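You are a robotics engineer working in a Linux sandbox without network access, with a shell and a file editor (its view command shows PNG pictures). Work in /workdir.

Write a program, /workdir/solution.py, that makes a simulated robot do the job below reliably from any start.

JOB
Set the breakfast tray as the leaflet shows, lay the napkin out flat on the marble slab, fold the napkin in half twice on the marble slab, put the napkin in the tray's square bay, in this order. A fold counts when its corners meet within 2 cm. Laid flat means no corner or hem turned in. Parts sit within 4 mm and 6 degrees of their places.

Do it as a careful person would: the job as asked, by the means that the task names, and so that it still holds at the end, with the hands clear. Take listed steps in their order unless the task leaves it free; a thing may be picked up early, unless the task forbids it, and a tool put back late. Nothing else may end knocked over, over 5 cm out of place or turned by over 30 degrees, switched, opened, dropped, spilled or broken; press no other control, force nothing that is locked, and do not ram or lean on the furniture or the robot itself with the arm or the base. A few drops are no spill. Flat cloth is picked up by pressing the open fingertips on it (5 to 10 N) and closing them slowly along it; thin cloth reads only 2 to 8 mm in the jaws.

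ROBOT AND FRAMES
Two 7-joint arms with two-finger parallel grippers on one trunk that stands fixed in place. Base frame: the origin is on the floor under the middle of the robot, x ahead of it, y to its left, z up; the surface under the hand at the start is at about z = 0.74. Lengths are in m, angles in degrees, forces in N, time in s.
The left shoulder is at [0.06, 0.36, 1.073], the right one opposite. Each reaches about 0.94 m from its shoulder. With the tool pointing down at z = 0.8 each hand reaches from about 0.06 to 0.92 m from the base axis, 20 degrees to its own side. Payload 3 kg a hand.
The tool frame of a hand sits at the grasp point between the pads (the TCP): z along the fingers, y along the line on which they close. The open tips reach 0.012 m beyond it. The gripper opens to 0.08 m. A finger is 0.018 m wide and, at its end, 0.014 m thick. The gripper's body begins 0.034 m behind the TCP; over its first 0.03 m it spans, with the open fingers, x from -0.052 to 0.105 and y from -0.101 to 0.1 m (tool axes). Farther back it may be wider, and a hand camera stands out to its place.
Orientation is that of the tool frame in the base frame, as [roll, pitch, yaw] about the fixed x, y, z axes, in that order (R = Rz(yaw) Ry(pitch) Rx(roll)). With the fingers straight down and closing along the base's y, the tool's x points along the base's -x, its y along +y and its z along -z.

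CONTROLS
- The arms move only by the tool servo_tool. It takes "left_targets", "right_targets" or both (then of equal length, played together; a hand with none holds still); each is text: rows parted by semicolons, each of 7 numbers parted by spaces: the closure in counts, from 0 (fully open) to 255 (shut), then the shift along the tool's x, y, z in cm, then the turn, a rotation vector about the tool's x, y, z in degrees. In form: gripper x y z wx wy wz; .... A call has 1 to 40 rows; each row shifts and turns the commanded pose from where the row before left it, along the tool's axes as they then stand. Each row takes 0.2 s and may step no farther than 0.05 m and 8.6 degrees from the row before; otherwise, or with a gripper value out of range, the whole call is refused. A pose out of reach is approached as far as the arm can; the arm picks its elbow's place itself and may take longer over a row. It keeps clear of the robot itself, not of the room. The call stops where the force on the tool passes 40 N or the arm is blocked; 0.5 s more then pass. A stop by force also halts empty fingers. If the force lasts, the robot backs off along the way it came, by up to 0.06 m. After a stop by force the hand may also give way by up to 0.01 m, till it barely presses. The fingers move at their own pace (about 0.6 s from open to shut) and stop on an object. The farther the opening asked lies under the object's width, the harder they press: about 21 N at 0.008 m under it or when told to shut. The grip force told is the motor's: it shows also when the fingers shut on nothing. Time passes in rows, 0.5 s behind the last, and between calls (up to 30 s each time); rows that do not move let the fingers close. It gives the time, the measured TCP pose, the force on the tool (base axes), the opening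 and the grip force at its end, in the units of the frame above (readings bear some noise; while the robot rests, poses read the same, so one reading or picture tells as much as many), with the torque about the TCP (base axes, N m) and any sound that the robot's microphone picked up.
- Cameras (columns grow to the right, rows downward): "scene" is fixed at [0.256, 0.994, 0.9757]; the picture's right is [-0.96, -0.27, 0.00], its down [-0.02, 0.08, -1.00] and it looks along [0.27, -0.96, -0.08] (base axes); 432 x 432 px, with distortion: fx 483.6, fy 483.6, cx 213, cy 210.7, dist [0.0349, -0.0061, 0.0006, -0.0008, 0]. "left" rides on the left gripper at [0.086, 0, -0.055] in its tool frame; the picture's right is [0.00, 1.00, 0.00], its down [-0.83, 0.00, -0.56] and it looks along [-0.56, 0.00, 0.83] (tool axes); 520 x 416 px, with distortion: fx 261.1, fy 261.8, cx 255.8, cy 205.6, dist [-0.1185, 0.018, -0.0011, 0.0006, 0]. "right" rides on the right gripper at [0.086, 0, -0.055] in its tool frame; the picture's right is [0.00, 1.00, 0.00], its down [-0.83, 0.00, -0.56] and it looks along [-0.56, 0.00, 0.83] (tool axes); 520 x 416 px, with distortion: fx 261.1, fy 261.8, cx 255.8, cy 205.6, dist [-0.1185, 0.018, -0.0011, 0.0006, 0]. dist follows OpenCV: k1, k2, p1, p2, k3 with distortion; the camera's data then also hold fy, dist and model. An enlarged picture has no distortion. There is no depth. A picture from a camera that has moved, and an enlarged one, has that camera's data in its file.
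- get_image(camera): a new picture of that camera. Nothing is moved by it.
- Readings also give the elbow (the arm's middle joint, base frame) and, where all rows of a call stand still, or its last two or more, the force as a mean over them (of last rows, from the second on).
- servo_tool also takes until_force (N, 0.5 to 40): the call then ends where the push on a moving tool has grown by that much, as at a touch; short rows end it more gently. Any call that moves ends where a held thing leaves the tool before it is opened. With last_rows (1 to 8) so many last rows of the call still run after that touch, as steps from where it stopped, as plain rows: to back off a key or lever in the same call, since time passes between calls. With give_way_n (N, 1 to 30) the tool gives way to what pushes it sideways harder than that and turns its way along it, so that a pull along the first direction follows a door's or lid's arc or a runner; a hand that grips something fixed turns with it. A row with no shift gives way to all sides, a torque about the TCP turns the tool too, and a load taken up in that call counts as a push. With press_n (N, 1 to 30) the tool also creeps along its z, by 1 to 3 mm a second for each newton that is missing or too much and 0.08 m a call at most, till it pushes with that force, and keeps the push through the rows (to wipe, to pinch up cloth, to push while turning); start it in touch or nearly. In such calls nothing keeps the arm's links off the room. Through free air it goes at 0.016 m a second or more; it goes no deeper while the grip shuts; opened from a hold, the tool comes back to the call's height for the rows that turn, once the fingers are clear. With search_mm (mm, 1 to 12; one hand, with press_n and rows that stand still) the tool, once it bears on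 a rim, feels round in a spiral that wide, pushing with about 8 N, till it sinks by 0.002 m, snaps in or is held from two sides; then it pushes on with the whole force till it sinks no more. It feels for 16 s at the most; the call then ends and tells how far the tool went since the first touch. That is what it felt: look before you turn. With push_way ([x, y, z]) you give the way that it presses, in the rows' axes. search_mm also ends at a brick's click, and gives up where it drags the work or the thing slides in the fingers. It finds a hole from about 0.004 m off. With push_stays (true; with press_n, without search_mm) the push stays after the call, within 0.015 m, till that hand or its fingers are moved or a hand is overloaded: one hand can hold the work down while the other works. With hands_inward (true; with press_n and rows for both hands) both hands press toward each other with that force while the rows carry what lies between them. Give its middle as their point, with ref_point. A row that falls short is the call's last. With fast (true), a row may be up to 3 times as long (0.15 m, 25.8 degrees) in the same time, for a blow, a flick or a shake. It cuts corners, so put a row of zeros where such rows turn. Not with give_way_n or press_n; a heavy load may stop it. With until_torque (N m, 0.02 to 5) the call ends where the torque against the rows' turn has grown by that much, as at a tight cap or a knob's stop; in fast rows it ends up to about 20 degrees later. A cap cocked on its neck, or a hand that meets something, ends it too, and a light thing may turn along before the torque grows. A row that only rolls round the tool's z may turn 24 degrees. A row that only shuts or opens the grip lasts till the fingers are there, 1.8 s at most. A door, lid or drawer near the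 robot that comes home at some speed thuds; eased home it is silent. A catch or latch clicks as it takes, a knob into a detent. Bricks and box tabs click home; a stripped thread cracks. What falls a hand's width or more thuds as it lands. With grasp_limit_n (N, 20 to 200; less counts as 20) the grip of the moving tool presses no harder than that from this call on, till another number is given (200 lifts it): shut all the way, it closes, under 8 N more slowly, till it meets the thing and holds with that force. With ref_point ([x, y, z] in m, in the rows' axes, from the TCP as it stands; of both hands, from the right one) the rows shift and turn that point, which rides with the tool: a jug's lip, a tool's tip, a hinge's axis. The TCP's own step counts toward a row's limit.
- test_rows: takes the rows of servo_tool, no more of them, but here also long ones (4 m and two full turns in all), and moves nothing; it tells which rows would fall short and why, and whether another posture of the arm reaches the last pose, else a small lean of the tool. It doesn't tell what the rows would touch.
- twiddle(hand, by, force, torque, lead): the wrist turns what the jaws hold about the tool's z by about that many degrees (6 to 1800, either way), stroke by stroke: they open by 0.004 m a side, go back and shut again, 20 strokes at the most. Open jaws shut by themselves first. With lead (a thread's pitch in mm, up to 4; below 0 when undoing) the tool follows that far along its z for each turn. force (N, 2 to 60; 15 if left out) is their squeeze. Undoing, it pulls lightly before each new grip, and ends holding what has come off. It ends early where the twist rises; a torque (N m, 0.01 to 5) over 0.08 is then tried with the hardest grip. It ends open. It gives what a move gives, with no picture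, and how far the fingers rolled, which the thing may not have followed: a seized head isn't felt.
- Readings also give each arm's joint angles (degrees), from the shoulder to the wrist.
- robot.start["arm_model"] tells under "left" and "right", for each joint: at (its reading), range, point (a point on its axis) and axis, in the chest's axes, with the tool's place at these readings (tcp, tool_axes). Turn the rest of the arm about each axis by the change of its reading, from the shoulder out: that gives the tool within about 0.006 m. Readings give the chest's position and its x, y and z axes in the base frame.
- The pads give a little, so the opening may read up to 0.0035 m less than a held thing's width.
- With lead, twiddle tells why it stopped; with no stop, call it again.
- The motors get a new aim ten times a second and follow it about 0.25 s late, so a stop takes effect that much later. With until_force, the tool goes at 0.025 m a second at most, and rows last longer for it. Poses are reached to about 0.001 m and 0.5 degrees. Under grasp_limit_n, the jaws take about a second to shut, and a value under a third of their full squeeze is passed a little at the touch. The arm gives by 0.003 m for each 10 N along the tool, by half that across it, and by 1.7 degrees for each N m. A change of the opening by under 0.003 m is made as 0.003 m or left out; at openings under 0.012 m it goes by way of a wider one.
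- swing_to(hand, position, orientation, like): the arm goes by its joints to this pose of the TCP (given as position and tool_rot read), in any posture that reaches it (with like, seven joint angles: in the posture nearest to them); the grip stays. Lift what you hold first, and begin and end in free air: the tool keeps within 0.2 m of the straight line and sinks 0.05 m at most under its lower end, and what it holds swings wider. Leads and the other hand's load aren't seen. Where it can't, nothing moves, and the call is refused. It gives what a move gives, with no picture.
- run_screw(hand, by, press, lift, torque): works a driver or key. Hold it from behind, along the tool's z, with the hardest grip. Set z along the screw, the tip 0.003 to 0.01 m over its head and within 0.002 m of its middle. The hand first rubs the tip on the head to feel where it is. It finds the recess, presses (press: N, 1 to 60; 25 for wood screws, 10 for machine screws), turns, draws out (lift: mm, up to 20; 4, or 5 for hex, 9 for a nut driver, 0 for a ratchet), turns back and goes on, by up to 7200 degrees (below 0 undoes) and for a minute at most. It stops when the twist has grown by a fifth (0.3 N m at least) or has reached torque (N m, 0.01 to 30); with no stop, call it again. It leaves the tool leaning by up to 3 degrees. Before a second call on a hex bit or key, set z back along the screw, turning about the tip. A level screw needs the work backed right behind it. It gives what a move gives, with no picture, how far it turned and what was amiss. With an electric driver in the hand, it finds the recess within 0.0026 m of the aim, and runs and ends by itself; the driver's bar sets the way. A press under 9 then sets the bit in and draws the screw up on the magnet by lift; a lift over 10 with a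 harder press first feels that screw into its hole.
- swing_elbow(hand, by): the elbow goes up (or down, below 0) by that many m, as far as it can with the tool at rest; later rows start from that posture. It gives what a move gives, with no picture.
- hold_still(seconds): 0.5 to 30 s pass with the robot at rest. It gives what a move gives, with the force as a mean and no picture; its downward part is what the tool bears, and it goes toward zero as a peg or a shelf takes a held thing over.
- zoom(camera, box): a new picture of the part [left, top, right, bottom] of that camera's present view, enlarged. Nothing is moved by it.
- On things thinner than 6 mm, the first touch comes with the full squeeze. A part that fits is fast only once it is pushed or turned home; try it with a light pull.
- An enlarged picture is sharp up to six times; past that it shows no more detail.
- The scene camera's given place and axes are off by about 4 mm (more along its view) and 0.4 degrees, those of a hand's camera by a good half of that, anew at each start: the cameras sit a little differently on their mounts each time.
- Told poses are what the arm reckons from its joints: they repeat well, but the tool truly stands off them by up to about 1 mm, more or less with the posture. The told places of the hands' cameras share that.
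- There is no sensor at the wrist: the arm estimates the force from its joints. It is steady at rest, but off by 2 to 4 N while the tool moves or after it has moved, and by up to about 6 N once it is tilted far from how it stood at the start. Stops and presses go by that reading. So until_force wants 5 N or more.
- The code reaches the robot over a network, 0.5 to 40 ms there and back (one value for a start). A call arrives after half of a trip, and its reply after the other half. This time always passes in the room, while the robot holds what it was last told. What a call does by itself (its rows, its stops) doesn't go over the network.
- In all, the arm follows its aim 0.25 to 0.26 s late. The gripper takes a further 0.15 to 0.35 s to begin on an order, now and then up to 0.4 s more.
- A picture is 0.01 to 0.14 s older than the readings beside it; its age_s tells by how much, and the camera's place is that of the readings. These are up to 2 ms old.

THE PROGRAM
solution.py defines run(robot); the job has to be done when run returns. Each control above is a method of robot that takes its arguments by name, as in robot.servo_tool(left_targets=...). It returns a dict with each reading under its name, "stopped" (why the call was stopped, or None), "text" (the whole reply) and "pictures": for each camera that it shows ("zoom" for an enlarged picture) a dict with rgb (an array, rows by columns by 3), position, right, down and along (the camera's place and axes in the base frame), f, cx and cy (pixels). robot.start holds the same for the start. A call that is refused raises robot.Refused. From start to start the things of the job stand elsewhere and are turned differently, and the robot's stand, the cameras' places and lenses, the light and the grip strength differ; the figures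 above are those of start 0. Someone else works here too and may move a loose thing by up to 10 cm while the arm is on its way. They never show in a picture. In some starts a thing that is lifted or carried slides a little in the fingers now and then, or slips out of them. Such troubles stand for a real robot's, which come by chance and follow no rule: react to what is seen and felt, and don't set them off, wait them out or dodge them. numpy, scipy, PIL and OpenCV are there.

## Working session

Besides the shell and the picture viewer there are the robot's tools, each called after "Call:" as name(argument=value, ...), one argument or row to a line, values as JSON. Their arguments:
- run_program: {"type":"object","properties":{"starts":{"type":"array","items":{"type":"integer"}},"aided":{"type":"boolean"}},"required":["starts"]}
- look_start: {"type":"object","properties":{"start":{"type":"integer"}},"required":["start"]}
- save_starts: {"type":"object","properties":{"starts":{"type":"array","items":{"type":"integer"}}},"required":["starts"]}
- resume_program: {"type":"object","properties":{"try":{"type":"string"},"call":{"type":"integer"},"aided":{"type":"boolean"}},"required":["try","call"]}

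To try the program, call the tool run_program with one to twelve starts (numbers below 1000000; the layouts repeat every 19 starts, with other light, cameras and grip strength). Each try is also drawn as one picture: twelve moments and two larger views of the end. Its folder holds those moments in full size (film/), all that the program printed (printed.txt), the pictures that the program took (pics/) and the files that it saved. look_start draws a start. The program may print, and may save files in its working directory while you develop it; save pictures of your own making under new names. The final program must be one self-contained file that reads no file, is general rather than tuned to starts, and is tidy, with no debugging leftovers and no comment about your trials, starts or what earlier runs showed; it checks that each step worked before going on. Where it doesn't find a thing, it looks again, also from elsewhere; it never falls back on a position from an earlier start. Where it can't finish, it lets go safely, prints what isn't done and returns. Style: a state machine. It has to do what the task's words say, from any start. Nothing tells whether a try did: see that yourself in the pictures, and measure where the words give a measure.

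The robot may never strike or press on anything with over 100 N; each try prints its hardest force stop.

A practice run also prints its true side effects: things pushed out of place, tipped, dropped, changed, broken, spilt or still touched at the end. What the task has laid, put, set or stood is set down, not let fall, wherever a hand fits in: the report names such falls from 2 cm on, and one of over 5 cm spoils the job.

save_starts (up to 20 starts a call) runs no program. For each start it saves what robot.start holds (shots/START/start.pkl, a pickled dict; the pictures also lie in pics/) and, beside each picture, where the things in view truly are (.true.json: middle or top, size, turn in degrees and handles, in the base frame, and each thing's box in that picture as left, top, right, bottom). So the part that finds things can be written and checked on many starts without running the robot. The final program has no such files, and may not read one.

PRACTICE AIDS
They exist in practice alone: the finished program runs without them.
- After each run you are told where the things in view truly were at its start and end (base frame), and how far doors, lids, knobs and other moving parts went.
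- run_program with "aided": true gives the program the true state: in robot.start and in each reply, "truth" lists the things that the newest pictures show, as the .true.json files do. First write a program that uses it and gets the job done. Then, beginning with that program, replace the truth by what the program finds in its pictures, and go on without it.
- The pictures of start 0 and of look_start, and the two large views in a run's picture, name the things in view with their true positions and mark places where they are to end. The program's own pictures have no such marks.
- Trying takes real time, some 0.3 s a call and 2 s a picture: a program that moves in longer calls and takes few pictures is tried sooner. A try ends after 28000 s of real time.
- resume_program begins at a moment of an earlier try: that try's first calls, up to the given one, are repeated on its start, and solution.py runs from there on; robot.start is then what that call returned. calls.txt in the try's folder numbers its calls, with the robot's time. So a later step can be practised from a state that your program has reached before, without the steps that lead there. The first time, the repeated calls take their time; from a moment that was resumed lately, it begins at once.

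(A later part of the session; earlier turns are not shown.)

```bash
cd /workdir && wc -l src/*.py && cat dev/notray.py && cat src/90_job.py
```

```text
   384 src/10_base.py
    69 src/20_calib.py
    95 src/25_outlines.py
   214 src/30_parts.py
   207 src/40_room.py
   378 src/50_tray.py
   134 src/55_fallen.py
   148 src/60_cloth.py
   640 src/70_napkin.py
   265 src/90_job.py
  2534 total
NO_TRAY = True
def sweep(job):
    room, arms, cell = job.room, job.arms, job.cell
    parts = {n: f for n, (f, _) in room.parts.items() if to_frame(room.slab, f)[1] < .30 and n != 'egg rest'}
    room.parts = {}; room.chart(); cell.park('right')
    for n, f in sorted(parts.items(), key=lambda kv: kv[1][0]):
        arms.set_opening('left', .02)
        start = pose((f[0], f[1] - .045), TOUCH + .009, -90, 20, (-12 if f[0] > .7 else 0, 0))
        try:
            if cell.travel('left', at_height(start, TABLE + .13)):
                arms.move('left', start, step=.03, until_force=15)
                arms.move('left', shifted(start, dy=room.slab[1] + .35 - f[1]), step=.015)
                arms.move('left', at_height(arms.aim['left'], TABLE + .13))
        except Trouble as t: print('sweep', t)
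# ---------------------------------------------------------------- the job

class State(enum.Enum):
    LOOK_ROUND = "finding the slab, the tray and the leaflet"
    CALIBRATE = "calibrating the hand cameras"
    FIND_PARTS = "finding the parts"
    SET_PART = "seating a part"
    RIGHT_PART = "standing a fallen part up"
    FREE_PART = "putting a held part aside"
    CHECK_TRAY = "checking the tray"
    READ_NAPKIN = "looking at the napkin"
    SPREAD = "laying the napkin flat"
    SMOOTH = "smoothing the napkin's corners"
    HANG_OUT = "hanging the napkin out from a hem"
    MIDDLE = "sliding the napkin onto the slab"
    OFFER = "sliding the napkin to the table's edge"
    FOLD = "folding the napkin"
    STOW = "putting the napkin in the bay"
    CENTRE = "centring the napkin in the bay"
    FREE_NAPKIN = "letting go of the napkin"
    LAST_CHECK = "checking the finished tray"
    DONE = "done"


class Job:
    """The state machine. The step of each state gives the next state, or raises Trouble."""

    OUTLOOKS = ((0.56, -0.1), (0.5, -0.22), (0.62, 0.0))
    CALIBRATION_VIEWS = (((-0.05, 0.4, 20, 8), (-0.05, 0.3, 100, 25), (-0.08, 0.36, 170, 10), (-0.02, 0.27, 60, 15)),
                         ((0.04, 0.3, 0, 15), (-0.12, 0.28, 140, 15), (0.0, 0.34, -30, 20)))

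    def __init__(self, robot):
        self.cell = Cell(robot)
        self.arms, self.room = self.cell.arms, self.cell.room
        self.setter, self.napkin = TraySetter(self.cell), NapkinHandler(self.cell)
        self.righter = Righter(self.setter)
        self.visits, self.tries = collections.Counter(), collections.Counter()
        self.outlook, self.stowed = [], False
        # For each state: its step, the state that follows a trouble, and how often it may be entered.
        self.states = {
            State.LOOK_ROUND: (self.look_round, State.LOOK_ROUND, len(self.OUTLOOKS)),
            State.CALIBRATE: (self.calibrate_cameras, State.CALIBRATE, 2),
            State.FIND_PARTS: (self.find_parts, State.FIND_PARTS, 16),
            State.SET_PART: (self.set_part, State.FREE_PART, 30),
            State.RIGHT_PART: (self.right_part, State.FREE_PART, 16),
            State.FREE_PART: (self.free_part, State.FREE_PART, 14),
            State.CHECK_TRAY: (self.check_tray, State.CHECK_TRAY, 18),
            State.READ_NAPKIN: (self.read_napkin, State.FREE_NAPKIN, 120),
            State.SPREAD: (self.spread, State.FREE_NAPKIN, 24),
            State.SMOOTH: (self.smooth, State.FREE_NAPKIN, 24),
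            State.HANG_OUT: (self.hang_out, State.FREE_NAPKIN, 12),
            State.MIDDLE: (self.slide_to_middle, State.FREE_NAPKIN, 12),
            State.OFFER: (self.offer, State.FREE_NAPKIN, 30),
            State.FOLD: (self.fold, State.FREE_NAPKIN, 12),
            State.STOW: (self.stow, State.FREE_NAPKIN, 6),
            State.CENTRE: (self.centre, State.FREE_NAPKIN, 5),
            State.FREE_NAPKIN: (self.free_napkin, State.FREE_NAPKIN, 16),
            State.LAST_CHECK: (self.last_check, State.LAST_CHECK, 3),
        }

    def run(self):
        state = State.LOOK_ROUND
        while state is not State.DONE:
            step, after_trouble, most = self.states[state]
            self.visits[state] += 1
            if NO_TRAY and self.arms.reading["clock"] > 900: return print("Gave up: time")  #dev
            if self.visits[state] > most:
                return self.give_up(state)
            print("==", state.name, self.arms.reading["clock"])  #dev
            try:
                before = state  #dev
                state = step()
                watch(self, before)  #dev
            except (Trouble, self.arms.robot.Refused) as trouble:
                print(f"Trouble while {state.value}: {trouble}.")
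                state = after_trouble
        print("The tray is set, and the napkin lies folded in its bay.")

    def give_up(self, state):
        """Sets down what is held, takes the hands clear and says what is not done."""
        for free in (self.setter.free_hands, self.napkin.free_hands, self.clear_hands) if self.room.relief else ():
            with contextlib.suppress(Trouble, self.arms.robot.Refused):
                free()
        undone = [f"seat the {name}" for name in ORDER if name not in self.setter.seated]
        if not self.stowed:
            undone += ["lay the napkin flat and fold it once", "fold it a second time", "put it in the bay"][self.napkin.folds or 0:]
        print(f"Gave up {state.value}. Not done: {', '.join(undone) or 'the last check'}.")

    def clear_hands(self):
        for hand in HANDS:
            self.cell.park(hand)

    # the room

    def look_round(self):
        arms, room = self.arms, self.room
        arms.move_both({hand: [at_height(arms.aim[hand], 1.08), Cell.parking(hand)] for hand in HANDS})
        arms.move("right", viewpoint(self.OUTLOOKS[self.visits[State.LOOK_ROUND] - 1], 0.5, 0, 16), settle=2)
        views = self.outlook
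        views.append(arms.look("right"))
        room.slab, slab_score = fit_outline(views, slab_edges(), np.array([0.57, 0.0, 0.0]), 0.2, 6)
        room.tray, tray_score = fit_outline(views, tray_edges(0.015), np.append(room.on_slab(0, -0.35), 0), 0.12, 30)
        arms.move("right", viewpoint(room.on_slab(0.02, 0), 0.45, 10, 30), settle=2)
        views.append(arms.look("right"))
        room.leaflet, leaflet_score = fit_outline(views, leaflet_edges(), np.append(room.on_slab(0.16, 0), 0), 0.14, 15)
        print("slab", room.slab, slab_score, room.tray, tray_score, room.leaflet, leaflet_score)  #dev
        _SC["S"] = room.slab  #dev
        if slab_score < 0.15 or min(tray_score, leaflet_score) < 0.28:
            raise Trouble("they do not all show")
        room.chart()
        return State.CALIBRATE

    def calibrate_camera(self, hand):
        """Finds how that camera sits on its mount, and its colour cast. Gives the views that were taken for it."""
        grid, views = to_world(self.room.slab * [1, 1, 0], make_grid((-0.2, -0.22), (0.12, 0.22), 0.001)), []
        for spots in self.CALIBRATION_VIEWS:
            views += self.cell.views(hand, *[(x, 0, far, -SIDE[hand] * yaw, slant) for x, far, yaw, slant in spots])
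            correction = calibrate(views, grid) if views else None
            if correction is not None:
                self.arms.correction[hand], self.arms.white[hand] = correction, marble_tint(views, grid[::4, ::4])
                print("calib", hand, len(views), correction, self.arms.white[hand])  #dev
                return views
        raise Trouble(f"the {hand} camera's views of the slab do not agree")

    def calibrate_cameras(self):
        room, views = self.room, self.outlook
        above = self.calibrate_camera("right")[0]
        for view in views:
            view.correct(self.arms.correction["right"])
        room.slab = fit_outline(views, slab_edges(), room.slab, 0.012, 1)[0]
        room.tray = fit_outline(views, tray_edges(0.008), room.tray, 0.012, 2)[0]
        room.leaflet = fit_outline(views, leaflet_edges(), room.leaflet, 0.012, 2)[0]
        sheet = find_sheet(above, self.napkin.ground(), 0)
        if sheet:
            room.napkin = sheet.points
        room.chart()
        self.calibrate_camera("left")
        return State.FIND_PARTS

    # the tray

    def find_parts(self):
        self.setter.survey()
        if NO_TRAY: sweep(self); self.setter.check_tray = lambda: 0; return self.turn_to_napkin()  #dev
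        return State.SET_PART

    def next_part(self):
        return next((name for name in ORDER if name not in self.setter.seated), None)

    def set_part(self):
        name = self.next_part()
        if name is None:
            return State.CHECK_TRAY
        if name in self.room.parts and name in self.setter.doubted:
            return State.RIGHT_PART
        print(name)  #dev
        self.setter.set_part(name)
        return State.SET_PART

    def right_part(self):
        self.righter.right(self.next_part())
        return State.SET_PART

    def free_part(self):
        self.setter.free_hands()
        return State.CHECK_TRAY

    def check_tray(self):
        self.setter.check_tray()
        return self.turn_to_napkin() if len(self.setter.seated) == len(ORDER) else State.FIND_PARTS

    # the napkin

    def turn_to_napkin(self):
        self.room.napkin = np.zeros((0, 2))
        self.room.chart()
        return State.READ_NAPKIN

    def read_napkin(self):
        """Sees how the napkin lies, which tells whether the last step worked and what comes next."""
        napkin = self.napkin
        napkin.survey()
        if napkin.follows_end():
            if not napkin.overhangs():
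                return State.OFFER
            return {None: State.HANG_OUT, 0: State.FOLD, 1: State.FOLD, 2: State.STOW}[napkin.folds]
        if napkin.folds == 2 and norm(napkin.off_bay()) < 0.08:
            if not napkin.in_bay() and self.visits[State.CENTRE] < 3:
                return State.CENTRE
            return State.LAST_CHECK if napkin.in_bay() and napkin.corners_meet(0.008) else State.SPREAD
        if self.tries[State.MIDDLE] > 2:
            return State.SPREAD
        if napkin.reaches_edge() and napkin.sheet.fill > 0.8:
            return State.MIDDLE
        if not (napkin.folds and napkin.has_size(napkin.folds) and napkin.corners_meet()):
            napkin.folds = None
            if not (self.tries[State.SMOOTH] and napkin.lies_flat()):
                if napkin.has_size(0) and self.tries[State.SMOOTH] < 2:
                    return State.SMOOTH
                return State.OFFER if not self.tries[State.HANG_OUT] and napkin.find_hem() else State.SPREAD
            if not napkin.on_slab() and not self.tries[State.MIDDLE]:
                return State.MIDDLE
            napkin.folds = 0
        napkin.note_near_end()
        return State.OFFER

    def spread(self):
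        """Spreads the napkin with both hands. One that lies folded, or will not open, is shaken out with one."""
        for state in (State.SMOOTH, State.MIDDLE, State.HANG_OUT):
            self.tries[state] = 0
        sheet = self.napkin.sheet
        folded = sheet.fill > 0.86 and sheet.size.min() < 0.19
        self.napkin.spread(one_handed=folded or (self.visits[State.SPREAD] % 4 == 0 and sheet.fill < 0.8))
        return State.READ_NAPKIN

    def smooth(self):
        self.tries[State.SMOOTH] += 1
        self.napkin.smooth_corners(again=self.tries[State.SMOOTH] > 1)
        return State.READ_NAPKIN

    def hang_out(self):
        self.tries[State.SMOOTH] = self.tries[State.MIDDLE] = 0
        self.tries[State.HANG_OUT] += 1
        self.napkin.hang_out()
        return State.READ_NAPKIN

    def slide_to_middle(self):
        self.tries[State.MIDDLE] += 1
        self.napkin.slide_to_middle()
        return State.READ_NAPKIN

    def offer(self):
        self.napkin.offer()
        return State.READ_NAPKIN

    def fold(self):
        self.tries[State.MIDDLE] = 0
        self.napkin.fold()
        return State.READ_NAPKIN

    def stow(self):
        self.setter.find_tray()
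        self.room.chart()
        self.napkin.stow()
        return State.READ_NAPKIN

    def centre(self):
        self.napkin.centre_in_bay()
        return State.READ_NAPKIN

    def free_napkin(self):
        self.napkin.free_hands()
        return State.READ_NAPKIN

    def last_check(self):
        self.stowed = True
        self.setter.check_tray()
        if len(self.setter.seated) < len(ORDER):
            return State.FIND_PARTS
        self.clear_hands()
        return State.DONE


def run(robot):
    Job(robot).run()
```

```bash
cd /workdir && cat src/70_napkin.py
```

```text
# ---------------------------------------------------------------- handling the napkin

TOUCH = TABLE + TIP
HOVER = TABLE + 0.09
JAWS = 0.04
PINCH_WAYS = ((0.01, 0.01, 45), (0.012, 0.007, 0), (0.007, 0.012, 90))
TABLE_EDGE = -0.225
OVERHANG = 0.017
SCOOP_LEANS, CARRY_LEAN = (-30, -25, -20), -10
READY_X, READY_Z = 0.39, 0.13
WELL_OUT = 0.8
FOLDED_SIZE = NAPKIN * np.array([[1, 1], [1, 0.5], [0.5, 0.5]])


def pinch_pose(frame, way, yaw, pitch=0.0, lean=(0.0, 0.0)):
    """The pose, near that yaw, that closes on a corner. The way gives the place from its tip and the inward line."""
    return pose(to_world(frame, way[:2]), TOUCH, yaw + wrap(frame[2] + way[2] + 90 - yaw, 180), pitch, lean)


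def adjacent(a, b):
    return sum(a.kind) % 2 != sum(b.kind) % 2


def hanging_yaw(hand, pair):
    """The yaw at which to take that hand's corner for the jaws to come square to the hem as it hangs between the hands."""
    frame = pair[hand].frame
    x, y = to_frame(frame, pair[OTHER[hand]].frame[:2])
    hem, turn = (frame[2], 45) if x > y else (frame[2] + 90, -45)
    return -90 * SIDE[hand] - turn - wrap(-90 * SIDE[hand] - hem)


def side_by_side(frame, z, half, lean=0.0):
    """The poses of both hands on either side of a frame, closing along it and leaning ahead.

    Close hands lean apart. A hand far out leans inward, so that its wrist stays bent.
    """
    poses = {}
    for hand, s in SIDE.items():
        place = to_world(frame, (0, s * half))
        outward = 6 if 0 < half < 0.1 else -120 * max(s * place[1] - 0.13, 0)
        poses[hand] = pose(place, TABLE + z, frame[2] - 90 * s, 0, lean * unit(frame[2]) + outward * unit(frame[2] + 90 * s))
    return poses


def ahead(frame, distance):
    return np.append(to_world(frame, (distance, 0)), frame[2])


def paths(*stages):
    return {hand: [stage[hand] for stage in stages] for hand in stages[0]}


class NapkinHandler:
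    """Spreads, folds and stows the napkin.

    A pinch off the flat leaves a crease, so it is used only to open the heap. For all else an end is slid out
    over the table's edge, where a finger gets under it.
    """

    # The stages of a fold: how far the hands are short of the far end, how high, and how they lean.
    FOLD_OVER = ((0.14, 0.135, CARRY_LEAN), (0.085, 0.085, CARRY_LEAN))
    FOLD_DOWN = ((0.045, 0.048, 0), (0.019, 0.023, 0))
    FOLD_AGAIN = ((0.1, 0.08, CARRY_LEAN), (0.085, 0.125, CARRY_LEAN))

    def __init__(self, cell):
        self.cell, self.arms, self.room = cell, cell.arms, cell.room
        self.view = self.sheet = self.end = None
        self.heading = self.expected_y = 0.0
        self.folds = None
        self.kinds = {}
        self.missed = []

    @property
    def line(self):
        """How far left of the slab's middle the napkin is worked on, so that both arms are at ease."""
        return np.clip(-self.room.slab[1], 0.015, 0.045)

    @property
    def top(self):
        return CLOTH + 0.003 * (self.folds or 0)

    def place(self, x, y):
        """A frame on the slab that faces away from the robot."""
        return np.append(self.room.on_slab(x, y), self.room.slab[2])

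    # looking

    def overview(self, hand, x=0.0, y=0.0):
        """An enlarged picture of the slab, or of a place beside it, from above."""
        room = self.room
        self.arms.set_opening(hand, OPEN)
        for attempt, (distance, slant) in enumerate(((0.47, 24), (0.47, 24), (0.47, 31), (0.44, 38))):
            if attempt == 1:
                self.cell.park(hand)
            if self.cell.travel(hand, viewpoint(room.on_slab(x + 0.09, y), distance, 0, slant)):
                if self.arms.twist(hand) > 45:
                    self.arms.swing(hand, self.arms.aim[hand])
                return self.arms.zoom(hand, lift(to_world(room.slab, rectangle((x - 0.03, y), (0.44, 0.54))), TABLE))
        raise Trouble("there is no view of the slab")

    def ground(self):
        """The part of the table on which the napkin may lie."""
        return to_world(self.room.slab, make_grid((TABLE_EDGE + 0.003, -0.5), (self.leaflet_foot() + 0.03, 0.34), 0.0015))

    def survey(self):
        """Finds the napkin as it lies now, following it where it runs out of the picture."""
        room, y, elsewhere = self.room, self.expected_y, [0.0, -0.27, 0.25]
        for _ in range(6):
            hand = "left" if y > 0.05 and room.on_slab(0, y)[1] > 0.1 else "right"
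            self.cell.park(OTHER[hand])
            self.view = self.overview(hand, y=y)
            self.sheet = find_sheet(self.view, self.ground(), self.heading)
            note(self.view, (), "survey")  #dev
            print("  sheet", self.sheet and (to_frame(room.slab, self.sheet.frame), self.sheet.size, round(self.sheet.fill, 3)))  #dev
            if self.sheet:
                across = to_frame(room.slab, self.sheet.points)[:, 1]
                if np.abs(across - y).max() < 0.26:
                    self.heading = self.sheet.frame[2]
                    return
                y = (across.min() + across.max()) / 2
            else:
                elsewhere = [other for other in elsewhere if other != y]
                if not elsewhere:
                    break
                y = elsewhere[0]
        raise Trouble("the napkin is nowhere to be seen")

    def leaflet_foot(self):
        """How far ahead of the slab's middle the leaflet begins."""
        room = self.room
        return min(to_frame(room.slab, to_world(room.leaflet, [[0, -0.17], [0, 0.17]]))[:, 0])

    def open_corner(self, far, hand):
        """That corner of the napkin's rectangle, told by its checks."""
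        guess = sheet_corner(self.sheet, far, hand)
        return max((fit_corner(self.view, guess._replace(kind=kind), 0.014, 8) for kind in KINDS), key=lambda c: c.score)

    def on_slab(self):
        return np.all(np.abs(to_frame(self.room.slab, self.sheet.points)) < SLAB / 2 + 0.008)

    def reaches_edge(self):
        return to_frame(self.room.slab, self.sheet.points)[:, 0].min() < TABLE_EDGE + 0.006

    def has_size(self, folds):
        """Whether the napkin is a smooth rectangle, as large as that many folds leave it."""
        excess = self.sheet.size - FOLDED_SIZE[folds]
        return self.sheet.fill > 0.86 and np.all((excess > -0.016) & (excess < 0.026))

    def lies_flat(self):
        """Whether the napkin shows its whole square, with all four corners turned out. Notes which is which."""
        if not self.has_size(0):
            return False
        corners = {(far, hand): self.open_corner(far, hand) for far in (False, True) for hand in HANDS}
        print("  flat", *["%d%d %.2f %s" % (*c.kind, c.score, c.frame) for c in corners.values()])  #dev
        self.kinds = {hand: corners[False, hand].kind for hand in HANDS}
        return min(corner.score for corner in corners.values()) > WELL_OUT

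    def corners_meet(self, slack=0.0):
        """Whether the corners that the last fold laid on top have come to lie on those below."""
        if self.folds == 1:
            sheet = Sheet(self.sheet.frame + [0, 0, 90], self.sheet.size[::-1])
            tops = [sheet_corner(sheet, True, hand)._replace(kind=kind[::-1]) for hand, kind in self.kinds.items()]
            print("  tips", [round(fit_corner(self.view, top, 0.014, 8).score, 2) for top in tops])  #dev
            if min(fit_corner(self.view, top, 0.014, 8).score for top in tops) < 0.7:
                return False
        else:
            sheet, (along_hem, along_side) = self.sheet, self.kinds["left"]
            tops = [sheet_corner(sheet, True, "left")._replace(kind=(along_hem, 1 - along_side))]
        shift = max(layer_shift(self.view, top) for top in tops)
        print("  meet", round(shift * 1000), np.round(sheet.size * 1000))  #dev
        return max(shift - 0.001, *(self.sheet.size - FOLDED_SIZE[self.folds])) < 0.0175 + slack

    def find_hem(self):
        """Notes a hem that lies straight and faces the robot, with both corners out. False where there is none."""
        corners = find_corners(self.view, self.sheet.points.min(0) - 0.02, self.sheet.points.max(0) + 0.02)
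        for left, right in itertools.permutations([corner for corner in corners if corner.score > 0.85], 2):
            across = (left.frame - right.frame)[:2]
            askew = wrap(bearing(across) - 90 - np.array([left.frame[2] + 90, right.frame[2], self.room.slab[2]]))
            if adjacent(left, right) and abs(norm(across) - NAPKIN) < 0.012 and np.all(np.abs(askew) < (10, 10, 35)):
                self.end = end_between(self.view, left.frame[:2], right.frame[:2], self.top)
                return True
        return False

    def note_near_end(self):
        """Notes the end of the flat or folded napkin that is to be lifted next."""
        if self.folds == 0:
            corners = [self.open_corner(False, hand) for hand in HANDS]
        else:
            corners = [fit_corner(self.view, sheet_corner(self.sheet, False, hand), 0.009, 5) for hand in HANDS]
        note(self.view, corners, "end")  #dev
        self.end = end_between(self.view, *(corner.frame[:2] for corner in corners), self.top)

    def follows_end(self):
        self.end = self.end and follow_end(self.view, self.end, self.top)
        return self.end is not None

    def end_places(self, *insets):
        """Where the noted end lies in the slab's frame, that far in from its left and its right side."""
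        return {hand: to_frame(self.room.slab, to_world(self.end.frame, (0, SIDE[hand] * (self.end.width / 2 - inset))))
                for hand, inset in zip(HANDS, insets or (0, 0))}

    def overhangs(self):
        """Whether the noted end sticks out over the table's edge as far as the fingers need."""
        places = np.array(list(self.end_places().values()))
        print("  end", *places)  #dev
        return np.all(np.abs(TABLE_EDGE - places[:, 0] - OVERHANG) < 0.0045)

    def off_bay(self):
        """Where the napkin's middle lies from the middle of the tray's bay."""
        return to_frame(self.room.tray, self.sheet.frame[:2]) - BAY

    def in_bay(self):
        reach = np.abs(to_frame(self.room.tray, self.sheet.points) - BAY).max(-1)
        print("  bay", self.off_bay(), np.percentile(reach, [99, 99.8, 100]))  #dev
        return np.percentile(reach, 99.8) < BAY_SIDE / 2

    # the fingers

    def stances(self, hand, corner, yaw):
        """The ways, pitches and poses in which the hand has room to pinch there, with both fingers on the table."""
        for way, turn, pitch in itertools.product(PINCH_WAYS, (0, -180, 180), (0, -15, 15)):
            p = pinch_pose(corner.frame, way, yaw + turn, pitch)
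            nearest = to_frame(self.room.slab, p[:2])[0] - JAWS / 2 * abs(unit(p[3])[1])
            if (nearest > TABLE_EDGE + 0.003 and wrist_allows(hand, p) and arm_strain(hand, p) < 1
                    and self.room.clearance(shifted(p, dz=0.01), hand_points(JAWS)) > 0.005):
                yield way, pitch, p

    def hover(self, hand, corner, yaw):
        """Takes the hand over the cloth in the first way that has room. Gives that way and the hand's pitch."""
        self.arms.set_opening(hand, JAWS)
        for way, pitch, p in self.stances(hand, corner, yaw):
            if self.cell.travel(hand, at_height(p, HOVER)) and self.arms.reaches({hand: [p]}):
                return way, pitch
        raise Trouble(f"the {hand} hand cannot get at the napkin")

    def touch(self, hand, p):
        """Lowers the fingertips until they bear on the cloth."""
        if self.arms.move(hand, shifted(p, dz=0.03), settle=2):
            raise Trouble("something is in the way of the fingers")
        self.arms.move(hand, shifted(p, dz=-0.008), step=0.004, until_force=5)

    def pinch(self, hand, p):
        """Presses the open fingertips on the cloth, closes them along it and lifts it a little."""
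        arms = self.arms
        self.touch(hand, p)
        arms.grip([hand], JAWS, JAWS, 0.014, 0, 0, 0, press_n=7)
        arms.aim[hand] = arms.measured(hand)
        print("  PINCH", hand, p, arms.aim[hand][2], arms.opening(hand))  #dev
        arms.move(hand, shifted(p, dz=0.025), step=0.01, settle=1)
        print("    width", arms.opening(hand))  #dev
        return self.holds(hand)

    def holds(self, hand):
        return self.arms.closure[hand] == counts(0) and self.arms.opening(hand) > 0.0001

    def half_span(self):
        return norm((self.arms.aim["left"] - self.arms.aim["right"])[:2]) / 2

    def rise(self, hand):
        """Opens the fingers and takes them off the cloth."""
        arms = self.arms
        arms.set_opening(hand, JAWS)
        arms.move(hand, arms.aim[hand], at_height(arms.aim[hand], max(arms.aim[hand][2], HOVER)), settle=2)

    def release(self, hand):
        self.arms.grip([hand], JAWS, JAWS)
        self.rise(hand)
        with self.cell.keeping_off(OTHER[hand]):
            self.cell.park(hand)

    def carry(self, waypoints, **options):
        stopped = self.arms.move_both(waypoints, **options)
        print("  carry", *[(self.arms.measured(h)[:4], self.arms.opening(h)) for h in waypoints], stopped or "")  #dev
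        if stopped or not all(self.holds(hand) for hand in waypoints):
            raise Trouble(f"the napkin was not carried ({stopped or 'it slipped'})")

    def let_go(self, strokes, opening=0.03):
        """Opens the fingers and strokes the cloth that they held flat, each hand by its own shift."""
        arms = self.arms
        for hand in strokes:
            arms.set_opening(hand, opening)
        arms.move_both({hand: [arms.aim[hand]] for hand in strokes}, settle=3)
        ends = {hand: shifted(arms.aim[hand], *stroke) for hand, stroke in strokes.items()}
        arms.move_both({hand: [end] for hand, end in ends.items()}, step=0.008)
        arms.move_both({hand: [at_height(end, HOVER)] for hand, end in ends.items()}, step=0.02)

    def slide(self, start, goal, floor=TABLE, yaw=0.0):
        """Presses the open fingers on the napkin at one frame and slides it to the other.

        The cloth lags a little behind the fingers, so they go that much farther, and never by a short way.
        """
        arms, hand = self.arms, "right"
        turn = 1.04 * (goal[2] - start[2])
        via = start[:2] if norm((goal - start)[:2]) > 0.025 or floor > TABLE else goal[:2] + 0.025 * unit(self.room.slab[2])
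        beyond = goal[:2] + 0.003 * unit(bearing(goal[:2] - via))
        first = pose(start, floor + TIP, yaw - turn / 2)
        arms.set_opening(hand, 0.07)
        if not self.cell.travel(hand, at_height(first, HOVER)):
            raise Trouble("the hand cannot get over the napkin")
        self.touch(hand, first)
        z = arms.aim[hand][2]
        stopped = arms.move(hand, pose(via, z, first[3]), pose(beyond, z, yaw + turn / 2), step=0.008, turn=4, press_n=4, settle=1)
        arms.aim[hand] = arms.measured(hand)
        print("  slide", stopped, arms.aim[hand])  #dev
        arms.move(hand, at_height(arms.aim[hand], HOVER), step=0.02)
< truncated lines 306-383 >
... (arms.aim["left"] + arms.aim["right"])[:2] / 2, self.half_span()
        line, aside = to_frame(self.room.slab, middle)[1], to_frame(end.frame, middle)[1]
        self.carry(paths(side_by_side(self.place(-0.215, line), 0.08, half, CARRY_LEAN),
                         side_by_side(self.place(x, line), z, half, CARRY_LEAN)), step=0.02, settle=2)
        arms.move_both(paths(side_by_side(self.place(x, line), z, half + 0.013, CARRY_LEAN)), step=0.0015, until_force=5)
        print("  taut", half, self.half_span(), end.width, aside, arms.force("left"), arms.force("right"))  #dev
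        intool(self, "taut")  #dev
        return line, aside, self.half_span() - 0.0015

    # laying it flat

    def take(self, hand, grip, yaw):
        """Takes the napkin by a corner, where a close look shows that, or by a place on its rim, each time deeper in."""
        self.missed.append(grip.frame[:2])
        print("  take", hand, grip)  #dev
        way, pitch = self.hover(hand, grip, yaw)
        for depth in (0.0, 0.008, 0.016):
            if grip.kind:
                view = self.arms.look(hand)
                grip, depth = fit_corner(view, grip, 0.024, 12), 0.0
                note(view, [grip])  #dev
                if grip.score < 0.55:
                    break
            if self.pinch(hand, pinch_pose(grip.frame, np.add(way, (depth, depth, 0)), self.arms.aim[hand][3], pitch)):
                return
            self.rise(hand)
        raise Trouble("the napkin was not caught")

    def best_pair(self, grips):
        """The grips for both hands that are most like the two ends of one hem, or None."""
        middle, options = self.sheet.points.mean(0), []
        for left, right in itertools.permutations(grips, 2):
            across = (left.frame - right.frame)[:2]
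            if 0.2 < norm(across) < 0.335 and (not (left.kind and right.kind) or adjacent(left, right)):
                aside = abs((middle - left.frame[:2]) @ unit(bearing(across) + 90))
                through_middle = max(norm(across) - 0.25, 0) * max(0.05 - aside, 0)
                worth = left.score + right.score + across[1] - 5 * max(0.03 - across[1], 0) - 300 * through_middle
                options.append((worth, {"left": left, "right": right}))
        for worth, pair in sorted(options, key=lambda option: -option[0])[:200]:
            if all(any(self.stances(hand, grip, hanging_yaw(hand, pair))) for hand, grip in pair.items()):
                print("  pair", round(worth, 2))  #dev
                return pair
        return None

    def draw_out(self, hand):
        """Lifts the napkin by what the hand holds of it, and lays it out toward the hand's own side."""
        arms, s = self.arms, SIDE[hand]
        places = ((-0.15, -0.1, 0.42), (-0.1, -0.02, 0.26), (0.0, 0.11, 0.08), (0.03, 0.15, 0.05), (0.03, 0.15, 0.02))
        path = [pose(self.room.on_slab(x, 0.02 + s * y), TABLE + z, -45 * s) for x, y, z in places]
        self.carry({hand: [at_height(arms.aim[hand], max(arms.aim[hand][2], TABLE + 0.2)), *path]}, step=0.03, settle=2)
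        self.let_go({hand: (0.01, 0.02 * s)})
        self.missed.clear()

    def shake_out(self, grips):
        """Takes the napkin by the best grip alone and draws it out."""
        for grip in grips:
            hand = "left" if grip.frame[1] > self.room.slab[1] - 0.03 else "right"
            if any(self.stances(hand, grip, -90 * SIDE[hand])):
                self.cell.park(OTHER[hand])
                self.take(hand, grip, -90 * SIDE[hand])
                return self.draw_out(hand)
        raise Trouble("no hand can get at the napkin")

    def spread(self, one_handed):
        """Takes the napkin by the two likeliest corners of a hem, stretches it between them and lays it down."""
        grips = [grip for grip in find_grips(self.view, self.sheet) if all(norm(grip.frame[:2] - place) > 0.03 for place in self.missed)]
        self.folds, self.heading, self.expected_y = None, self.room.slab[2], 0.0
        pair = None if one_handed else self.best_pair(grips)
        note(self.view, pair.values() if pair else grips[:1], "pair")  #dev
        if not pair:
            return self.shake_out(grips)
        first, second = sorted(HANDS, key=lambda hand: pair[hand].score)
        self.cell.park(second)
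        self.take(first, pair[first], hanging_yaw(first, pair))
        with self.cell.keeping_off(first):
            self.take(second, pair[second], hanging_yaw(second, pair))
        half = self.stretch()
        if 0.12 < half < 0.195:
            return self.lay_down(half)
        self.release(first)
        self.draw_out(second)

    def abreast(self, x, z, half, yaw=-90, lean=0):
        """The poses of both hands, side by side over the slab; the yaw is the left one's."""
        line = 0.02 + max(half - 0.145, 0)
        return {hand: pose(self.room.on_slab(x, line + SIDE[hand] * half), TABLE + z, SIDE[hand] * yaw, 0, (lean, 0))
                for hand in HANDS}

    def stretch(self):
        """Hangs the napkin between the hands and draws it taut. Gives half of the span."""
        arms = self.arms
        half = min(self.half_span(), 0.12)
        raised = {hand: at_height(arms.aim[hand], TABLE + 0.14) for hand in HANDS}
        self.carry(paths(raised, self.abreast(-0.1, 0.36, half)), step=0.03, settle=2)
        for hand in HANDS:
            arms.raise_elbow(hand)
        arms.move_both(paths(self.abreast(-0.1, 0.36, 0.2)), step=0.006, until_force=5)
        half = norm((arms.measured("left") - arms.measured("right"))[:2]) / 2
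        print("  half", half, arms.force("left"), arms.force("right"))  #dev
        snap(arms.robot, "taut")  #dev
        if not all(self.holds(hand) for hand in HANDS):
            raise Trouble("the napkin slipped")
        return half

    def lay_down(self, half):
        """Lets the hanging napkin down beyond the table's edge, and draws it over that and along the slab."""
        half -= 0.005
        end = min(0.12, self.leaflet_foot() - 0.035)
        for back, lean in ((-0.28, 12), (-0.26, 12), (-0.24, 0)):
            way = paths(self.abreast(back, 0.36, half, lean=lean), self.abreast(back, 0.2, half, lean=lean),
                        self.abreast(-0.2, 0.15, half), self.abreast(-0.05, 0.06, half, -45), self.abreast(end - 0.04, 0.035, half, 0))
            if self.arms.reaches(way):
                break
        print("  back", back)  #dev
        self.carry(way, step=0.025)
        self.carry(paths(self.abreast(end, 0.017, half, 0)), step=0.01, settle=1)
        self.let_go({hand: (0, 0.04 * SIDE[hand]) for hand in HANDS})
        self.missed.clear()

    def smooth(self, hand, corner, turned_in):
        """Pins the cloth beside a corner with one finger, and strokes the tip out flat with the other.

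        A tip that is turned in gets a long stroke, which meets it head on where there is room for that.
        """
        arms, hem = self.arms, 0 if abs(wrap(corner.frame[2] - self.heading, 180)) > 45 else 90
        ways = [(0.006, 0.006, 45), (0, 0.024, 0) if hem == 0 else (0.024, 0, 90)] if turned_in else []
        ways.append((0, 0.011, 0) if hem == 0 else (0.011, 0, 90))
        opening = 0.078 if turned_in else 0.055
        for way, pitch in itertools.product(ways, (0, -8, -16)):
            inward = unit(corner.frame[2] + way[2])
            end = shifted(pinch_pose(corner.frame, way, 0, pitch, 1.4 * inward), *(opening / 2 * inward))
            start = shifted(end, *((opening / 2 - 0.0045) * inward))
            if self.room.clearance(shifted(end, dz=0.007), hand_points(opening)):
                arms.set_opening(hand, 0.013)
                if self.cell.travel(hand, at_height(start, HOVER)):
                    self.touch(hand, start)
                    arms.move_fingers({hand: at_height(end, arms.aim[hand][2])}, opening, round(opening / 0.006), press_n=4)
                    print("  smooth", way, pitch, arms.aim[hand], arms.opening(hand), arms.force(hand))  #dev
                    arms.move(hand, at_height(arms.aim[hand], HOVER), step=0.02)
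                    return
        print("  NOROOM")  #dev

    def smooth_corners(self, again):
        """Smooths the corners that do not lie well, and at first also the far ones, which have been pinched."""
        for hand, far in itertools.product(("right", "left"), (True, False)):
            corner = self.open_corner(far, hand)
            if corner.score < 0.88 or (far and not again):
                self.cell.park(OTHER[hand])
                self.smooth(hand, corner, corner.score < WELL_OUT and (again or not far))

    def hang_out(self):
        """Hangs the napkin from the noted hem, so that what is turned in falls out, and draws it down on the slab."""
        arms = self.arms
        line, _, half = self.lift_end(-0.17, 0.2)
        far = min(0.17, self.leaflet_foot() - 0.015)
        high, over = (side_by_side(self.place(x, line), 0.36, half, CARRY_LEAN) for x in (-0.12, far - 0.02))
        low = side_by_side(self.place(far - 0.35, line), 0.028, half, SCOOP_LEANS[0])
        self.carry(paths(high, over), step=0.025, settle=4)
        snap(arms.robot, "over")  #dev
        self.carry(paths(low), step=0.02, settle=1)
        arms.move_fingers({hand: shifted(arms.aim[hand], -0.004) for hand in HANDS}, 0.025, 5)
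        clear = ({hand: shifted(arms.aim[hand], x, 0, z) for hand in HANDS} for x, z in ((-0.02, 0.02), (-0.01, 0.05)))
        arms.move_both(paths(*clear, side_by_side(self.place(-0.15, line), 0.16, half, CARRY_LEAN)), step=0.02)
        self.heading = self.room.slab[2]

    # folding

    def fold(self):
        """Takes the near end by both sides and lays it on the far end, which it finds on the way.

        Where the lower layer has been drawn along, the end is lifted and laid once more.
        """
        arms, folds, width = self.arms, self.folds, self.end.width
        far = min(0.045, self.leaflet_foot() - 0.095)
        deeper = {hand: TABLE_EDGE - OVERHANG - place[0] for hand, place in self.end_places().items()}
        line, aside, half = self.lift_end(far - 0.224, 0.16)

        def carry_over(corners, stages):
            left, right = (corner.frame[:2] for corner in corners.values())
            end = np.append((left + right) / 2, bearing(left - right) - 90)
            end[:2] = to_world(end, (-0.004 * (folds == 0), aside + (norm(left - right) - width) / 2 * folds))
            for stage, (back, z, lean) in enumerate(stages):
                goals = {hand: side_by_side(ahead(end, -back - deeper[hand]), z + 0.003 * folds, half, lean)[hand] for hand in HANDS}
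                self.carry(paths(goals), step=0.015, settle=2 * (stage == len(stages) - 1))
            return end[2]

        below = Sheet(self.place(far - 0.08, line - aside), np.array([0.16, width]))
        corners = {hand: sheet_corner(below, True, hand) for hand in HANDS}
        carry_over(corners, self.FOLD_OVER)
        snap(arms.robot, "k1")  #dev
        corners = self.far_corners(corners, 0.0, 0.03)
        heading = carry_over(corners, self.FOLD_DOWN)
        for _ in range(2):
            intool(self, "end")  #dev
            seen = self.far_corners(corners, 0.012, 0.024)
            drawn = {hand: (seen[hand].frame - corners[hand].frame)[:2] @ unit(heading) for hand in HANDS}
            print("  drawn", [round(d * 1000) for d in drawn.values()])  #dev
            if sum(drawn.values()) < 0.026:
                break
            corners = {hand: c._replace(frame=c.frame + lift(drawn[hand] * unit(heading), 0)) for hand, c in corners.items()}
            heading = carry_over(corners, self.FOLD_AGAIN + self.FOLD_DOWN)
        arms.move_fingers({hand: shifted(arms.aim[hand], *(0.025 * unit(heading))) for hand in HANDS}, 0.026, 8)
        arms.move_both({hand: [at_height(arms.aim[hand], HOVER)] for hand in HANDS}, step=0.02)
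        self.heading, self.folds = heading - 90 * (folds == 0), folds + 1

    def far_corners(self, corners, farther, doubt):
        """The corners of the lower layer, where the hands see them beside the layer that they hold."""
        views = {hand: self.arms.look(hand) for hand in HANDS}
        seen = {hand: fit_corner(views[hand], corner._replace(frame=corner.frame + [farther, 0, 0]), doubt, 330 * doubt)
                for hand, corner in corners.items()}
        [note(views[h], [seen[h]], "end" if farther else "k1") for h in HANDS]  #dev
        if min(corner.score for corner in seen.values()) < 0.62:
            raise Trouble("the far corners of the napkin do not show")
        return seen

    # putting it away

    def stow(self):
        """Takes the napkin by its last fold, turns that toward the tray and draws it over the rim into the bay."""
        arms, room, hand = self.arms, self.room, "right"
        line = to_frame(room.slab, self.end.frame[:2])[1]
        self.scoop([hand])
        self.end = None
        turning = []
        for share in np.linspace(0, 1, 7)[1:]:
            heading = room.slab[2] + 90 * share
            place = room.on_slab(-0.155 + 0.03 * share, line) - (0.078 + 0.015 * share) * unit(heading)
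            turning.append(pose(place, TABLE + 0.02 + 0.012 * share, heading + 90, 0, SCOOP_LEANS[0] * max(1 - 2 * share, 0) * unit(room.slab[2])))
        self.carry({hand: turning}, step=0.01, turn=4, settle=1)
        report(arms.robot, "stow")  #dev
        drawing = [pose(to_world(room.tray, BAY + (x, y)), TABLE + z, room.tray[2] + 180)
                   for x, y, z in ((0.01, 0.2, 0.05), (0.003, 0.14, 0.075), (0, 0.04, 0.075), (0, -0.01, 0.055), (0, -0.05, 0.042))]
        for part in (drawing[:2], drawing[2:3], drawing[3:]):
            self.carry({hand: part}, step=0.015, settle=1)
            report(arms.robot, "stow")  #dev
        arms.move_fingers({hand: shifted(arms.aim[hand], dy=-0.005)}, 0.026, 5)
        arms.move(hand, at_height(arms.aim[hand], HOVER), step=0.02)
        self.heading, self.expected_y = room.tray[2] + 90, -0.29

    def centre_in_bay(self):
        tray = self.room.tray
        self.slide(self.sheet.frame, np.append(to_world(tray, BAY), tray[2] + 90), TRAY_FLOOR)

    def free_hands(self):
        """Lets down on the slab what the hands still hold up of the napkin, and takes them off it."""
        arms = self.arms
        high = [hand for hand in HANDS if self.holds(hand) and arms.aim[hand][2] > TABLE + 0.09]
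        if high:
            self.folds = self.end = None
            for hand in set(HANDS) - set(high):
                self.release(hand)
            shift = self.room.on_slab(-0.03, self.line) - np.mean([arms.aim[hand][:2] for hand in high], 0)
            over = {hand: shifted(arms.aim[hand], *shift) for hand in high}
            for goals in (over, {hand: at_height(p, TABLE + 0.06) for hand, p in over.items()}):
                arms.move_both(paths(goals), step=0.025)
        arms.grip(HANDS, JAWS, JAWS)
        for hand in sorted(HANDS, key=lambda hand: -arms.aim[hand][2]):
            self.release(hand)
```

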